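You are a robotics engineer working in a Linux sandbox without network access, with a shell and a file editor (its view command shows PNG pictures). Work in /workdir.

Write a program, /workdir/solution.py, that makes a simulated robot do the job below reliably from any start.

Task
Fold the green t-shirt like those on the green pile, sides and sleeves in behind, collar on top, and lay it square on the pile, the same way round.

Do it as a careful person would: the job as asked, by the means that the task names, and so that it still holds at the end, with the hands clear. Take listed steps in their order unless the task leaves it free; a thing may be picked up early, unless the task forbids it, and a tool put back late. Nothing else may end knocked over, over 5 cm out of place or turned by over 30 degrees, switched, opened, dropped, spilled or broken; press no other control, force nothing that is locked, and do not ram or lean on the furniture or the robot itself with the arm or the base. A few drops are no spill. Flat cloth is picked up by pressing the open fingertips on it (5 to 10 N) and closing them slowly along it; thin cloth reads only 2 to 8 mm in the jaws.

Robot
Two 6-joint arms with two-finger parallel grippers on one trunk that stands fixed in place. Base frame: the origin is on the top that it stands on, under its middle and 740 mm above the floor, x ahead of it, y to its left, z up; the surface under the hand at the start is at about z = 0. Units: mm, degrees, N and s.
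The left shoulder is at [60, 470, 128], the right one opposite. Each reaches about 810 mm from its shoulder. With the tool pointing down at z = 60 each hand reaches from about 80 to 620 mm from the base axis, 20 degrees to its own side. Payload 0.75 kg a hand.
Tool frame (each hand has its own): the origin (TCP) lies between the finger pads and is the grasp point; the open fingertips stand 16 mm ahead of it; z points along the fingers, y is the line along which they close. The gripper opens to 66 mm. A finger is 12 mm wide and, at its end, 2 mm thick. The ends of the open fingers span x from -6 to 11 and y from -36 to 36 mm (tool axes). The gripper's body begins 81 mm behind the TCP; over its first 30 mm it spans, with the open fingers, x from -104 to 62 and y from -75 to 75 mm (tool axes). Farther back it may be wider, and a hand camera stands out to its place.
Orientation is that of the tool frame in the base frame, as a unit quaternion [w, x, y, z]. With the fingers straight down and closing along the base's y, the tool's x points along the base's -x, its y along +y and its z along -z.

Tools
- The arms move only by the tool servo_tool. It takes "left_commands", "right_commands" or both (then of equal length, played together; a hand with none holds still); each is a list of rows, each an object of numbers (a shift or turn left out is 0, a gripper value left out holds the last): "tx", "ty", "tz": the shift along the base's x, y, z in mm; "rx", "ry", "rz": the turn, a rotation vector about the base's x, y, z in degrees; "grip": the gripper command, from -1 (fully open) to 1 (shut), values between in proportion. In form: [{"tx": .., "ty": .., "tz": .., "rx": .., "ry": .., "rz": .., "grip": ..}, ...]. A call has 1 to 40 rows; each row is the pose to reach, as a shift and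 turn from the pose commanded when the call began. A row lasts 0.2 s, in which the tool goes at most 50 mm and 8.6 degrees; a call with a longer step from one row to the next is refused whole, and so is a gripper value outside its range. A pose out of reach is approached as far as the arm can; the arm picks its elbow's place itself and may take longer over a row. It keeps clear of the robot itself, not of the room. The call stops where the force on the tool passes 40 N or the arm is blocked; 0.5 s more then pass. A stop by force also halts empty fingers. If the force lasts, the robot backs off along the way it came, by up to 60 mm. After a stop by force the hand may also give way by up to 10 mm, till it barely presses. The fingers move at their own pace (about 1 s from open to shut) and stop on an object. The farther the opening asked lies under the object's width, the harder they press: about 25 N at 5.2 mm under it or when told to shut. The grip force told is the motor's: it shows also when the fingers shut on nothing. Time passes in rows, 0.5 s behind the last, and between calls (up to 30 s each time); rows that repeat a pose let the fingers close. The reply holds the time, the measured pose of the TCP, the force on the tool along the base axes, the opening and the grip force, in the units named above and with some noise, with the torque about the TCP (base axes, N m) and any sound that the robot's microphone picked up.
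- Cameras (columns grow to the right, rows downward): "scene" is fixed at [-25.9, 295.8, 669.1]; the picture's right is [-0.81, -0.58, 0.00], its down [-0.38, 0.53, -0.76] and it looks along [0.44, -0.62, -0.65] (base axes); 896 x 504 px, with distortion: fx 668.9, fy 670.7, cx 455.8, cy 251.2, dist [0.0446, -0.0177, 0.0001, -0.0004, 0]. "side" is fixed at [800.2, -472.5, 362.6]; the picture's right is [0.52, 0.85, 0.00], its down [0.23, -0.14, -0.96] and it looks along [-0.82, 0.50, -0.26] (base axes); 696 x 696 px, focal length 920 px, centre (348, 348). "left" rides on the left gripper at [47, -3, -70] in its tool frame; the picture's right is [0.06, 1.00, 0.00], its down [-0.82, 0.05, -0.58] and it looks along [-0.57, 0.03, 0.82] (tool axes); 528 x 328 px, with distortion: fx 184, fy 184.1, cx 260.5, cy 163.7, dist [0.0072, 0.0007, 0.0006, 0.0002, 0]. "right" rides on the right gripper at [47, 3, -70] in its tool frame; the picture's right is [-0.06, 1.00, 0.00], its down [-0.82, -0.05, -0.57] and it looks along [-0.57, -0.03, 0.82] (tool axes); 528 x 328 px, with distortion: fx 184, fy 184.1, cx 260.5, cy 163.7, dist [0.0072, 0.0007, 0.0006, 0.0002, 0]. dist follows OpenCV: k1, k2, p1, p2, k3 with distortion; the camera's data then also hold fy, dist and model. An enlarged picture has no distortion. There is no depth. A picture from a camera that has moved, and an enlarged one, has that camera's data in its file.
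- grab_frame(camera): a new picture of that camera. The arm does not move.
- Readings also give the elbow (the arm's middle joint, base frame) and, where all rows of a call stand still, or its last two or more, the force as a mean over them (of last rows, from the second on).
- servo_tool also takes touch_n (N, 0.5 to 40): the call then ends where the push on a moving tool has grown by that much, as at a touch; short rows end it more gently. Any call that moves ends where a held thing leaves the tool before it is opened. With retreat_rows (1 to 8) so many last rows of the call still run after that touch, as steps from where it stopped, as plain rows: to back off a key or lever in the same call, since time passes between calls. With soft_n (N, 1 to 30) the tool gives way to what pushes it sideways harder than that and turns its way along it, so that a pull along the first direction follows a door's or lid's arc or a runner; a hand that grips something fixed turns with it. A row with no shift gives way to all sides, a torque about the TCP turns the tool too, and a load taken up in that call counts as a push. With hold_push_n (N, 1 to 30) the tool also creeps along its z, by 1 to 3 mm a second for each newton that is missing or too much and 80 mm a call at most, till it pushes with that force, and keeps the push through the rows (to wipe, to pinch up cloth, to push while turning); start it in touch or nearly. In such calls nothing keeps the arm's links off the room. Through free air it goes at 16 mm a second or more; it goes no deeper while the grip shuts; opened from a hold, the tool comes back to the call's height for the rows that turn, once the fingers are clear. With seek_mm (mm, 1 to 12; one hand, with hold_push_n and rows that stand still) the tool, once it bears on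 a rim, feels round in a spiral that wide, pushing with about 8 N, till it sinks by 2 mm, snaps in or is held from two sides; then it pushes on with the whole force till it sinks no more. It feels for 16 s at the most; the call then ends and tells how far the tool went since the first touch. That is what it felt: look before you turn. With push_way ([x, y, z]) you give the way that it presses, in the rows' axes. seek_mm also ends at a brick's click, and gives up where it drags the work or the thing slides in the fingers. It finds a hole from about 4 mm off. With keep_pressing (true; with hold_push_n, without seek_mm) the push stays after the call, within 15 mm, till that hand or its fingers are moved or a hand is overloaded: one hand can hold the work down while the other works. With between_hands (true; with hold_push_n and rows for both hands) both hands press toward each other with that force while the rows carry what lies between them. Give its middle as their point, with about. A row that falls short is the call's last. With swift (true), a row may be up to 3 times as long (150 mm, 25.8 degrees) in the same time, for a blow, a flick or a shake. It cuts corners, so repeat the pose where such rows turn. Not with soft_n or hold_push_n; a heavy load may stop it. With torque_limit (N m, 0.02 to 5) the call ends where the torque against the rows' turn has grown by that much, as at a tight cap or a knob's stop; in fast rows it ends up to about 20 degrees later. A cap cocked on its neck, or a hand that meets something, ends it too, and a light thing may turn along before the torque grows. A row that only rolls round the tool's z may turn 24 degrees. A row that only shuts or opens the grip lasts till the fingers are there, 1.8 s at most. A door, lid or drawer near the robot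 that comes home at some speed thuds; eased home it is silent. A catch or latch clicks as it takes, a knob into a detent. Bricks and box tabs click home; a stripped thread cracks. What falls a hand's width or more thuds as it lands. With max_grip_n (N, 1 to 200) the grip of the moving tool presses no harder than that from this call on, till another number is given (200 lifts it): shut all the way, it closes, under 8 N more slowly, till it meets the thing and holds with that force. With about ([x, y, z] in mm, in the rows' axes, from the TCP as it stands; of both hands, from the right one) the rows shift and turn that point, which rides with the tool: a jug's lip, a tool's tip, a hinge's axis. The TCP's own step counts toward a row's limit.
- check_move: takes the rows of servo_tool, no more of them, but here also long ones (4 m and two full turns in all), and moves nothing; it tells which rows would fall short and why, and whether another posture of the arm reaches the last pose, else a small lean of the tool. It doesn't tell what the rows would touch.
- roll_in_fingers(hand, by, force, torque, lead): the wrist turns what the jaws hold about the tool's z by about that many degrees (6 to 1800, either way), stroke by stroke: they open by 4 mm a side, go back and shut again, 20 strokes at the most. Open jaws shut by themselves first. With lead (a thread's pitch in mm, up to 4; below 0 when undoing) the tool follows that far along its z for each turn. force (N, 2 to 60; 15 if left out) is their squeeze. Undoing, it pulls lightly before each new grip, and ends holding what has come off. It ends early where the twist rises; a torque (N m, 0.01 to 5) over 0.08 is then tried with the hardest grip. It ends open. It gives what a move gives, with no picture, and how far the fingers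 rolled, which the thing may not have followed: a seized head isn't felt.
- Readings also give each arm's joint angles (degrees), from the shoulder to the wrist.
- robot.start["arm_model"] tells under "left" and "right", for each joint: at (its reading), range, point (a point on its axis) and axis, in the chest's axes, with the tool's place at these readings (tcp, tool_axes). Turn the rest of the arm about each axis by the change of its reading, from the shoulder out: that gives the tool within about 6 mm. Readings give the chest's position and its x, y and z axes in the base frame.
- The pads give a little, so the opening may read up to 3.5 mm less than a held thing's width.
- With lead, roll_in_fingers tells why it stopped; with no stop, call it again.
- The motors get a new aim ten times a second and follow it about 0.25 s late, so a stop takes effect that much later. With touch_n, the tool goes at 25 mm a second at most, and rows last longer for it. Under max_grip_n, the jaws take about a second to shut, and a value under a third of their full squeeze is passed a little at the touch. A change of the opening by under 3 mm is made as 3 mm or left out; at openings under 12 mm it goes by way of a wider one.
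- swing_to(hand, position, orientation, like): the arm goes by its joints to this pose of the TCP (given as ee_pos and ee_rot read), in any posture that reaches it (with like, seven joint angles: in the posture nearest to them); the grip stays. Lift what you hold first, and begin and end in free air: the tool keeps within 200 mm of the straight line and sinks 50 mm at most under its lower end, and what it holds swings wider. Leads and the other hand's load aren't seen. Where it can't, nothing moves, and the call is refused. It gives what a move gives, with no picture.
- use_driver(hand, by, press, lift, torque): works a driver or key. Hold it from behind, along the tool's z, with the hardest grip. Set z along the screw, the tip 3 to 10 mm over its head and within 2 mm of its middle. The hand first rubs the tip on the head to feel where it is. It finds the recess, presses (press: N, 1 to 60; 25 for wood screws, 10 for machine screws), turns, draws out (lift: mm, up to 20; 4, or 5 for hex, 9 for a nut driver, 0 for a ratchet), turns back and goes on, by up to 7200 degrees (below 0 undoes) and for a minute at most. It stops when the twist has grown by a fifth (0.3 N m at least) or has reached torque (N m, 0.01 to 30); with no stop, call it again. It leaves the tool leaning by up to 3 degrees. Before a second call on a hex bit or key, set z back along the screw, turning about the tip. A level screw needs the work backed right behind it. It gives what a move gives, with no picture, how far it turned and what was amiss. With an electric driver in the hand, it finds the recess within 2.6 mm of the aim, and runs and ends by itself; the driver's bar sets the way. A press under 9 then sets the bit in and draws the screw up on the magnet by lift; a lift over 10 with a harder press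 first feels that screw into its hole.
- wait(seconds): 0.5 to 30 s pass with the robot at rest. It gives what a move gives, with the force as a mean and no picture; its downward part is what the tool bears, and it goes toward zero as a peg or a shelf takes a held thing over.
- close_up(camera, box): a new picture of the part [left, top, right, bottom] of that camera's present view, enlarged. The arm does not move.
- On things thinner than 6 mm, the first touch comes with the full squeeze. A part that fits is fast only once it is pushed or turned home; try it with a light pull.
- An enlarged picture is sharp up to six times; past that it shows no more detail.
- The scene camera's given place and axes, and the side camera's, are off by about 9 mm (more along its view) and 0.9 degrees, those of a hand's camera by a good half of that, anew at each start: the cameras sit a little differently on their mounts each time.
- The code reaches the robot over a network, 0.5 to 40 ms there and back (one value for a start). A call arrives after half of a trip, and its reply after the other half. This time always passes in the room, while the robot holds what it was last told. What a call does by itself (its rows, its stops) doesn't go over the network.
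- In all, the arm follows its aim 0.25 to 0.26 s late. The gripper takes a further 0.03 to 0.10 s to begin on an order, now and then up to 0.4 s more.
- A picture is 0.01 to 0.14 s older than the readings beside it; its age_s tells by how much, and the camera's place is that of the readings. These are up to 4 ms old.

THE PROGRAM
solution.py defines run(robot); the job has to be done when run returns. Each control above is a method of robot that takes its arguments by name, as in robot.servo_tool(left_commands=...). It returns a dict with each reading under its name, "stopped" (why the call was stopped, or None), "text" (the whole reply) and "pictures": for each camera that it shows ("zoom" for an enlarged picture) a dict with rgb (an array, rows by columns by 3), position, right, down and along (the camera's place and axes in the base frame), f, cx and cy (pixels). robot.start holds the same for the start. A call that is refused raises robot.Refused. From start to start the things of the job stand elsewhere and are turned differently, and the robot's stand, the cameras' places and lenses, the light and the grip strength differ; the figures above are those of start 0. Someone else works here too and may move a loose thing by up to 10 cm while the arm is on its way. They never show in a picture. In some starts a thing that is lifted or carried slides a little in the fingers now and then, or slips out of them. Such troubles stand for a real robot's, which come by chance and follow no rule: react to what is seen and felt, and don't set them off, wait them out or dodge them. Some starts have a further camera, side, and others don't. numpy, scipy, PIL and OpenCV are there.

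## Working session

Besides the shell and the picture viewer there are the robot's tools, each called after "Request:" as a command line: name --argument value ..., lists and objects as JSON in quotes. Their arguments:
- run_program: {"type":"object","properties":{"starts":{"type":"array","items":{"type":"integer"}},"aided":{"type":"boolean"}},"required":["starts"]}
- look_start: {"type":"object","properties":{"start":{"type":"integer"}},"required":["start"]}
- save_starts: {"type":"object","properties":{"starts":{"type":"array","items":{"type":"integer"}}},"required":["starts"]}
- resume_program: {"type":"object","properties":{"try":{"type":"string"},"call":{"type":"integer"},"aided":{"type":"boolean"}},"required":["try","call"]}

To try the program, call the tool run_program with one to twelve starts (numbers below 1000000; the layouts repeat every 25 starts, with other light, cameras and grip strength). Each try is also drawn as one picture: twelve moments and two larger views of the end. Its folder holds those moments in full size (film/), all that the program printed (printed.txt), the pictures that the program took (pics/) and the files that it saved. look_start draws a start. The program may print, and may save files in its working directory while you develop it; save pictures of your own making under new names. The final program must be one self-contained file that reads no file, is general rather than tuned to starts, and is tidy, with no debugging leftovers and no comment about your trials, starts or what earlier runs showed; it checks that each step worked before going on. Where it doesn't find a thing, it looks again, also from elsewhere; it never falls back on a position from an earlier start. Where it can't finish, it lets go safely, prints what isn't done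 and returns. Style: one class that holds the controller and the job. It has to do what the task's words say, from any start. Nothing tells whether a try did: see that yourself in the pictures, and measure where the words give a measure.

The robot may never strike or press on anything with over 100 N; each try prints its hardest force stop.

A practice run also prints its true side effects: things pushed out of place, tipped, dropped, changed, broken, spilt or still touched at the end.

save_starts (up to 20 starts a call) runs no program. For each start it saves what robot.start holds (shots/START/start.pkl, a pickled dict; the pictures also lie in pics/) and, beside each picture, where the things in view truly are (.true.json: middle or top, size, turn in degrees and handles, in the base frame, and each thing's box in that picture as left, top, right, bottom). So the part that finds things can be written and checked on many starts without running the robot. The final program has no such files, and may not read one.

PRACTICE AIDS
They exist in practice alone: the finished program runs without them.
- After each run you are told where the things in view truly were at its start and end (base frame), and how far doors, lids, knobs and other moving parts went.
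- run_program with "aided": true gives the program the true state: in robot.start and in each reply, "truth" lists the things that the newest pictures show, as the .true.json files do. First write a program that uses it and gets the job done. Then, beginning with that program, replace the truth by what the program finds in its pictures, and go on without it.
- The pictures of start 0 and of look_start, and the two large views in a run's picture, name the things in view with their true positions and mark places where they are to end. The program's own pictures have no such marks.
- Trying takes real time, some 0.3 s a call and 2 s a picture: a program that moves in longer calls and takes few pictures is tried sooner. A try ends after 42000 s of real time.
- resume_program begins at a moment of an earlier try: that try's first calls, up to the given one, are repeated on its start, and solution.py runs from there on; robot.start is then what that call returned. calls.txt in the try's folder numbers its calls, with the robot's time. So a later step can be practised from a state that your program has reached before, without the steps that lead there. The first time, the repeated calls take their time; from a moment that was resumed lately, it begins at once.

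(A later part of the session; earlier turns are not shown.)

```bash
cd /workdir; cat src/dev.py; cat exp/e10.py; cat tools/mont.py
```

```text
import time, pickle
class Dev(ShirtFolder):
    PARK={'left':[300,400,280,-20,0,0],'right':[300,-420,280,20,0,0]}
    def __init__(s,robot):
        super().__init__(robot); s.t0=time.time(); s.f=open('log.txt','w'); s.k=0
    def log(s,*a):
        with np.printoptions(precision=1,suppress=True,linewidth=200): print(*a,file=s.f,flush=True)
    def play(s,rows,grips=None,**o):
        ok=super().play(rows,grips,**o); L=s.state
        for h in rows:
            s.log(f"t={L['clock']:.1f} r={time.time()-s.t0:.0f} n={len(rows[h])}",h[0],'want',np.array(rows[h][-1]),'err',s.where(h)-rows[h][-1],'F',L[h+'_force'],'w',L[h+'_width'],L[h+'_finger_force'],(L['stopped'] or '')[:90])
        ex=[l for l in L['text'].split('\n') if not l.startswith(('clock','left_','right_','chest','left joints','right joints'))]
        if ex: s.log('   TEXT',' | '.join(ex)[:300])
        return ok
    def zoom(s,name,h,box=(180,50,348,190)):
        p=s.robot.close_up(camera=h,box=list(box))['pictures']['zoom']; s.k+=1; cv2.imwrite(f'v{s.k:02d}_{name}_zoom.jpg',p['rgb'][...,::-1])
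    def shot(s,name,*cams):
        for c in cams:
            if c not in s.robot.start['pictures']: continue
            r=s.robot.grab_frame(camera=c); p=r['pictures'][c]; s.k+=1
            cv2.imwrite(f'v{s.k:02d}_{name}_{c}.jpg',p['rgb'][...,::-1])
        for t in r.get('truth',[]):
            if t['name']=='green t-shirt': s.log('  TRUTH',name,t['own_corners'],t['neck'],t['top_z'])
    def top(s,name,hand):
        v=s.look(hand); im=s.plan_view(v,s.grid(np.array([290.,-100]),180,290,320,1.)[:,::-1],5)[0][...,::-1].copy()
        for x in range(0,580,100): cv2.line(im,(0,580-x),(640,580-x),(255,128,0),1)
        for y in range(-400,220,100): cv2.line(im,(y+420,0),(y+420,580),(255,128,0),1)
        s.k+=1; cv2.imwrite(f'v{s.k:02d}_{name}_top.jpg',im[:,::-1])
    def calibrate(s):
        s.move({h:[s.PARK[h]] for h in HANDS},grips={h:66 for h in HANDS}); V=[]; sh=None
        tour={'right':[[130,-100,284,0,0,0],[300,-250,145,90,0,0],[480,-100,185,175,5,9],[300,-130,185,-70,0,10]],
              'left':[[130,0,284,0,0,0],[300,50,145,-90,0,0],[420,0,135,-170,10,-17],[300,-30,185,80,0,-20]]}
        for h in ('right','left'):
            for p in tour[h]:
                s.move({h:[p]}); s.state=s.robot.wait(seconds=.5); v=s.look(h); v['border']=s.border(v); V.append(v)
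                if sh is None: sh=s.match_shirt(v)
                sh=s.adjust(V,sh,(60,40,25,12))
            s.move({h:[s.PARK[h]]})
        s.shirt=sh=s.adjust(V,sh,(8,5,5)); s.log('shirt',sh,[v['fit'] for v in V]); s.log('CAL',repr({h:s.errors[h].round(5).tolist() for h in HANDS}),sh.round(1).tolist())
    def at(s,x,v):
        return s.shirt[:2]+(x-285)*s.way(s.shirt[2])+v*s.way(s.shirt[2]+90)
    def pinch(s,spec,push=7,rows=7,compensate=1.,z0=0):
        """spec: hand -> (inner finger xy, outward heading, opening, yaw, lean)"""
        a={};b={};op={}
        for h,(p,out,o,yaw,lean) in spec.items():
            a[h]=np.r_[p+s.way(out)*o/2,z0+6,yaw,lean]; b[h]=a[h]-np.r_[s.way(out)*(o/2-3)*compensate,0,0,0,0]; op[h]=o
        s.move({h:[np.r_[a[h][:2],max(s.where(h)[2]*.5,60),a[h][3:]],a[h]+[0,0,22,0,0,0]] for h in a},grips=op)
        s.move({h:[a[h]] for h in a},speed=15)
        n0=4
        R={h:[a[h]]*n0+[a[h]+(b[h]-a[h])*(k+1)/rows for k in range(rows)]+[b[h]]*2 for h in a}
        G={h:[op[h]]*n0+list(np.linspace(op[h],0,rows+1)[1:])+[0,0] for h in a}
        s.play(R,G,hold_push_n=push,push_way=[0,0,-1])
        for h in a: s.aim[h][2,3]=s.reading(h)[2,3]-8
        return b
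    def arc(s,p,q,k=.65,n=8):
        p=np.array(p,float); q=np.array(q,float); d=np.linalg.norm(q[:2]-p[:2])/2; out=[]
        for i in range(1,n+1):
            th=np.pi*i/n; f=(1-np.cos(th))/2; f=.6*f+.4*i/n; w=p+(q-p)*f; w[2]+=k*d*np.sin(th); out.append(w)
        return out
    def release(s,ends,away,opening=36):
        s.play({h:[e+[0,0,.3*k,0,0,0] for k in range(4)]+[e+np.r_[away[h],0,0,0]*f for f in (.3,.6,1)]+[e+np.r_[away[h],0,0,0]+[0,0,35,0,0,0]] for h,e in ends.items()},{h:opening for h in ends})

import json
KEYS=[[349.7, 44.3, 202.4, 337.1, -355.2, 282.4], [287.6, -1.8, 202.2, 315.2, -275.2, 276.9], [287.0, 4.0, 202.8, 380.7, -318.0, 260.4], [350.3, 35.0, 202.0, 339.0, -306.9, 238.0], [286.9, 14.3, 203.2, 370.0, -401.0, 259.8], [287.0, 2.2, 202.9, 380.8, -380.4, 274.3], [350.4, 28.9, 202.4, 346.1, -355.7, 312.7], [287.1, 6.7, 202.7, 353.1, -309.9, 266.0], [286.8, -3.4, 202.6, 425.6, -399.9, 232.8], [349.1, 48.6, 202.5, 332.4, -253.4, 273.7], [287.7, -1.4, 202.6, 334.8, -330.4, 242.3], [347.8, 53.7, 202.5, 307.2, -284.1, 323.8], [287.2, -8.3, 202.3, 311.7, -341.6, 252.4], [287.0, -6.9, 202.1, 316.4, -330.4, 268.6], [350.2, 32.2, 202.4, 324.4, -264.7, 261.8], [349.9, 39.8, 202.7, 306.4, -285.2, 321.6], [348.6, 45.4, 202.4, 383.7, -422.2, 277.4], [346.9, 57.8, 202.8, 358.3, -397.4, 227.0], [286.7, -1.8, 201.9, 352.3, -291.8, 255.1], [351.3, 23.4, 202.6, 273.7, -225.4, 306.4], [347.6, 54.5, 202.7, 314.1, -276.2, 326.8], [348.3, 48.8, 202.8, 340.9, -353.2, 238.6], [287.3, 0.4, 202.2, 395.4, -436.1, 227.2], [350.6, 25.0, 202.3, 425.0, -426.7, 236.0], [287.1, 15.7, 202.8, 311.0, -280.0, 303.4]]
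def start_no(robot):
    k=[*robot.start['left_ee_pos'],*robot.start['right_ee_pos']]
    return int(np.argmin(np.linalg.norm(np.array(KEYS)-k,axis=1)))

class Dev2(Dev):
    def overview(s,name,extra=('scene',)):
        s.move({'right':[[130,-100,284,0,0,0]]},grips={'right':66}); s.top(name,'right'); s.shot(name,*extra)
    def top(s,name,hand,mid=(290.,-100),z=8):
        v=s.view=s.look(hand); im=s.plan_view(v,s.grid(np.array(mid),180,290,320,1.)[:,::-1],z)[0][...,::-1].copy()
        for x in range(-200,800,100): r=int(mid[0]+290-x); cv2.line(im,(0,r),(640,r),(255,128,0),1)
        for y in range(-500,700,100): c=int(y-mid[1]+320); cv2.line(im,(c,0),(c,580),(255,128,0),1)
        s.k+=1; cv2.imwrite(f'v{s.k:02d}_{name}_top.jpg',im[:,::-1])
    def refit(s):
        s.view['border']=s.border(s.view); s.shirt=s.adjust([s.view],s.shirt,(20,10,6),fit_arms=False); s.log('refit',s.shirt[:3],s.view['fit'])
    def edges(s,view,mid,heading,z,hl=280,hw=160):
        g=s.grid(np.array(mid,float),heading,hl,hw,2.); m=(s.plan_view(view,g,z)[1]>0.3).astype(np.uint8)
        n,lab=cv2.connectedComponents(m); m=lab==lab[m.shape[0]//2,m.shape[1]//2]
        al=np.arange(-hl,hl+.1,2.); ac=np.arange(-hw,hw+.1,2.)
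        A=np.where(m,al[:,None],np.nan); C=np.where(m,ac[None],np.nan)
        return al,np.fmin.reduce(C,1),np.fmax.reduce(C,1),ac,np.fmin.reduce(A,0),np.fmax.reduce(A,0)
    def fling(s,h,sg,x,v,o,out,k,rows,lean,F=95,zend=14,yawf=1.,go=25):
        hd=s.shirt[2]; y0=(out-90)*sg+hd; b=s.pinch({h:(s.at(x,v*sg),hd+out*sg,o,y0,[0,0])},rows=5)[h]
        e=np.r_[s.at(x,sg*(2*F-v)),zend,y0+2*yawf*(hd-y0),0,sg*lean]
        A=s.arc(b,e,k,n=24); R=[A[i].copy() for i in np.linspace(0,24,rows+1).round().astype(int)[1:]-1]
        tot=np.linalg.norm(e[3:]-b[3:])
        R+=[e.copy() for _ in range(max(1,int(np.ceil(tot/24))-rows))]
        for i,r in enumerate(R): r[3:]=b[3:]+(e[3:]-b[3:])*min(1,24*(i+1)/max(tot,1))
        s.play({h:R},swift=True)
        return e
    def let_go(s,h,e,away,opening=36,lean=(0,0)):
        s.play({h:[e,e,e]+[e+np.r_[np.array(away)*f,0,np.array(lean)*f] for f in (.3,.6,1)]+[e+np.r_[away,0,lean]+[0,0,35,0,0,0]]},{h:opening})

class Dev3(Dev2):
    def fit(s,h,p,margin=7):
        p=np.array(p,float); rad=p[:2]-s.links[h][0][:2]; rad/=np.linalg.norm(rad)
        for _ in range(60):
            if s.spare_reach(h,p)>=margin: break
            p[4:]+=rad
        return p
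    def go(s,legs,**o): return s.move({h:[s.fit(h,p) for p in w] for h,w in legs.items()},**o)
    def pinch(s,spec,push=7,rows=5,z0=0,high=70):
        a={};b={};op={}
        for h,(p,out,o,yaw,lean) in spec.items():
            a[h]=np.r_[p+s.way(out)*o/2,z0+6,yaw,lean]; b[h]=a[h]-np.r_[s.way(out)*(o/2-3),0,0,0,0]; op[h]=o
            s.log('spare',h,s.spare_reach(h,a[h]))
        s.go({h:[a[h]+[0,0,high,0,0,0],a[h]+[0,0,22,0,0,0]] for h in a},grips=op)
        s.move({h:[a[h]] for h in a},speed=15)
        n0=3
        R={h:[a[h]]*n0+[a[h]+(b[h]-a[h])*(k+1)/rows for k in range(rows)]+[b[h]]*2 for h in a}
        G={h:[op[h]]*n0+list(np.linspace(op[h],0,rows+1)[1:])+[0,0] for h in a}
        s.play(R,G,hold_push_n=push,push_way=[0,0,-1])
        for h in a: s.aim[h][2,3]=s.reading(h)[2,3]-8
        return b
    def swiftly(s,h,b,e,k,rows):
        A=s.arc(b,e,k,n=24); R=[A[i].copy() for i in np.linspace(0,24,rows+1).round().astype(int)[1:]-1]
        tot=np.linalg.norm(e[3:]-b[3:]); R+=[e.copy() for _ in range(max(1,int(np.ceil(tot/22))-rows))]
        for i,r in enumerate(R): r[3:]=b[3:]+(e[3:]-b[3:])*min(1,max(22*(i+1)/max(tot,1),0) if tot>22*rows else (i+1)/rows)
        last=s.aim[h][:3,3]
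        for r in R:
            d=s.motor_pose(h,r)[:3,3]-last; n=np.linalg.norm(d)
            if n>147: r[:3]-=d*(1-147/n)
            last=s.motor_pose(h,r)[:3,3]
        s.play({h:R},swift=True)
    def drop(s,E,away,opening=36):
        s.play({h:[e,e,e]+[s.fit(h,e+np.r_[np.array(away[h])*f,0,0,0],2) for f in (.3,.6,1)] for h,e in E.items()},{h:opening for h in E})
        s.go({h:[np.r_[e[:3]+away[h]+[0,0,50],e[3:]]] for h,e in E.items()})
    def rect(s,view,mid,heading,z):
        g=s.grid(np.array(mid,float),0,260,260,2.); m=(s.plan_view(view,g,z)[1]>0.3).astype(np.uint8)
        n,lab=cv2.connectedComponents(cv2.morphologyEx(m,cv2.MORPH_OPEN,np.ones((3,3)))); P=g[lab==lab[130,130]]
        best=None
        for a in heading+np.arange(-45,45,.5):
            Q=P@np.array([s.way(a),s.way(a+90)]).T; lo,hi=np.percentile(Q,[1.5,98.5],axis=0); ar=np.prod(hi-lo)
            if best is None or ar<best[0]: best=ar,a,(lo+hi)/2,(hi-lo)/.97
        _,a,c,sz=best; c=c[0]*s.way(a)+c[1]*s.way(a+90); s.log('rect',c,a,sz); return c,a,sz
    def piles(s,tag):
        P=sorted([t for t in s.robot.grab_frame(camera='left')['truth'] if t['name'].startswith('folded')],key=lambda t:-t['centre'][2])
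        s.log('  PILE',tag,[(t['centre'],t['yaw'],t['tilt']) for t in P]); return [(np.array(t['centre'][:2]),t['yaw']-90) for t in P]
    def shove(s,c0,a0,c1,a1,lean=15):
        h='left'; d=(c1-c0)/np.linalg.norm(c1-c0); am=(a0+a1)/2; sg=-np.sign(d@s.way(am+90)); off=np.clip(-95*(d@s.way(am))/abs(d@s.way(am+90)),-70,70)
        def at(f,gap,z):
            a=a0+(a1-a0)*f; w=s.way(a+90); return np.r_[c0+(c1-c0)*f+s.way(a)*off+sg*w*(95+8+gap),z,a-90,-sg*w*lean]
        s.go({h:[at(0,25,120),at(0,25,9)]},grips={h:66}); s.move({h:[at(0,0,9),at(.5,0,9),at(1,0,9)]},speed=22,free=False)
        s.go({h:[at(1,25,9),at(1,35,120)]})
def run(robot):
    s=Dev3(robot); var=start_no(robot); s.calibrate(); F=97
    s.move({'left':[[200,300,240,0,0,0]]}); home=s.piles('start')
    def cuff(h,sg,x,v,o,k,rows,lean,dx=0,zend=14):
        hd=s.shirt[2]; b=s.pinch({h:(s.at(x,v*sg),hd+90*sg,o,hd,[0,0])})[h]
        e=np.r_[s.at(x+dx,sg*(2*F-v)),zend,hd,0,lean]
        s.swiftly(h,b,e,k,rows); s.drop({h:e},{h:np.array([0,-sg*12,30])})
    #   x   v   o  k rows leanL leanR dx
    P=[(210,218,36,.65,2,-40,-20,-10),(210,218,36,.65,2,-40,-20,-25),(210,218,36,.8,2,-40,-20,-10),(210,218,36,.65,2,-25,-35,-10),
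       (210,218,36,.65,3,-40,-20,-10),(210,218,36,.65,2,-40,20,-10),(225,208,36,.65,2,-40,-20,-10),(195,226,36,.65,2,-40,-20,-10),(210,218,36,.5,2,-40,-20,-20)][var]
    x,v,o,k,rows,lL,lR,dx=P
    for h,sg,lean in (('left',1,lL),('right',-1,lR)):
        cuff(h,sg,x,v,o,k,rows,lean,dx)
        if h=='left': s.go({'left':[[250,100,150,0,0,0],s.PARK['left']]},grips={'left':66})
        s.overview(h[0].upper(),('side',))
        if h=='left': s.refit()
    al,lo,hi,ac,near,far=s.edges(s.view,s.at(285,0),s.shirt[2],8); s.log('lo',lo[30::20],'\nhi',hi[30::20])
    hem=285+np.nanmedian(far[70:90])+5; neck=285+np.nanmin(near); hd=s.shirt[2]
    c0=np.nanmedian((lo+hi)[50:90])/2; c1=np.nanmedian((lo+hi)[220:245])/2; wd=np.nanmedian((hi-lo)[220:245])/2
    V=wd-24; SG={'left':1,'right':-1}; LN={'left':33,'right':26}
    s.go({'right':[[300,-250,150,90,0,20]]})
    b=s.pinch({h:(s.at(hem-18,c1+g*V),hd,38,hd-90*g,[0,-g*LN[h]]) for h,g in SG.items()})
    E={h:np.r_[s.at(neck+26+20,c0+g*V),18,hd-90*g,-12,-g*25] for h,g in SG.items()}
    s.go({h:s.arc(b[h],E[h],.55) for h in SG},free=False); s.drop(E,{h:np.array([-22,0,16]) for h in SG})
    s.go({'left':[[220,120,150,-60,0,0],s.PARK['left']],'right':[[200,-200,150,60,0,0]]}); s.overview('H',('side',))
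    pc,a,sz=s.rect(s.view,s.at(180,c0),hd,15)
    h='right'; r=sz[0]/2-50; R=r+85**2/r; R=165; Q=pc+(R-r)*s.way(a); Q1=np.array([250.,-125])
    def pose(f,z): t=a+188*f; return np.r_[Q+(Q1-Q)*f-R*s.way(t),z,t,0,0]
    s.go({h:[pose(0,80),pose(0,35)]},grips={h:66}); s.move({h:[pose(0,12)]},speed=15); s.play({h:[pose(0,12)]*3},hold_push_n=4,push_way=[0,0,-1])
    z=s.where(h)[2]-1; s.aim[h][2,3]=s.reading(h)[2,3]-1
    s.move({h:[pose(f,z) for f in np.linspace(0,1,13)[1:]]},free=False); s.go({h:[pose(1,100)]})
    s.overview('S',('side',)); pc,a,sz=s.rect(s.view,Q1+[100,0],180,12); s.move({'right':[s.PARK['right']]}); t=a-180
    al,lo,hi,ac,near,far=s.edges(s.view,pc,t,4,hl=160); tip=np.nanmax(np.convolve(np.nan_to_num(far[45:115]),np.ones(3)/3,'valid'))
    al,lo,hi,ac,near,far=s.edges(s.view,pc,t,14,hl=160); L=tip-np.nanmedian(near[60:100]); c=np.nanmedian((lo+hi)[90:115])/2; s.log('tip',tip,L,c)
    c0,a0=home[-1]; s.shove(c0,a0,np.array([np.clip(290,c0[0]-80,c0[0]+80),110]),a0/3); s.go({'left':[[170,130,240,0,0,0]]}); (qc,qa),_=s.piles('zone')
    V=[70,76,64][var//3]; D=[48,56,42][var%3]; w=s.way(t+90); LN={'left':33,'right':26}
    b=s.pinch({h:(pc+s.way(t)*(tip-D)+(c+g*V)*w,t,D+8,t-90*g,-g*w*LN[h]) for h,g in SG.items()},rows=6,high=110); s.zoom('open','left'); s.zoom('open','right')
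    def both(mid,z,t,lean=0): return {h:np.r_[mid+g*(V+2)*s.way(t+90),z,t-90*g,-g*LN[h]*s.way(t+90)+lean*s.way(t)] for h,g in SG.items()}
    def via(ps,**o): s.go({h:[p[h] for p in ps] for h in SG},free=False,**o)
    m=(b['left'][:2]+b['right'][:2])/2; u=s.way(qa); G=L-D+5; on=lambda d:qc+u*(114.5-d)
    via([both(m+[-15,0],70,t,5),both(m+[-60,15],170,t,10),both(m+[-70,60],255,t,15),both(on(-20),260,qa,20)],speed=35); s.shot('hang','side','scene')
    end=(229+L)/2-D
    via([both(on(-15),42+G-15,qa,20),both(on(35),42+G-28,qa,22),both(on(95),42+G-85,qa,26),both(on(140),42+50,qa,30),both(on(end),42+20,qa,30)],speed=30); s.shot('laid','side','scene')
    s.drop({h:s.fit(h,p) for h,p in both(on(end),42+20,qa,30).items()},{h:np.r_[-u*30,25] for h in SG},opening=50)
    s.go({'right':[s.PARK['right']],'left':[np.r_[qc-u*110,240,qa,0,0]]},grips={h:66 for h in SG}); s.top('end','left',mid=qc.round(),z=55); s.shot('end','left','scene','side'); s.piles('end')
import sys, cv2, numpy as np, os
out=sys.argv[1]; cols=int(sys.argv[2]); W=int(sys.argv[3]); fs=sys.argv[4:]
ims=[]
for f in fs:
    im=cv2.imread(f); h=int(im.shape[0]*W/im.shape[1]); im=cv2.resize(im,(W,h),interpolation=cv2.INTER_AREA if W<im.shape[1] else cv2.INTER_CUBIC)
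    cv2.putText(im,f.split("start")[-1][:-4].replace("pics/",""),(4,16),0,0.5,(0,0,255),1); ims.append(im)
rows=[]
for i in range(0,len(ims),cols):
    r=ims[i:i+cols]; H=max(x.shape[0] for x in r)
    r=[np.pad(x,((0,H-x.shape[0]),(0,0),(0,0))) for x in r]+[np.zeros((H,W,3),np.uint8)]*(cols-len(r))
    rows.append(np.hstack(r))
cv2.imwrite(out,np.vstack(rows))
```

```bash
cd /workdir; python tools/mont.py view/m.png 3 560 runs/013_start?/v03_R_top.jpg; python tools/mont.py view/m2.png 3 560 runs/013_start?/v05_H_top.jpg;  python tools/mont.py view/m3.png 3 560 runs/013_start?/v15_end_top.jpg
```

```text
(no output)
```

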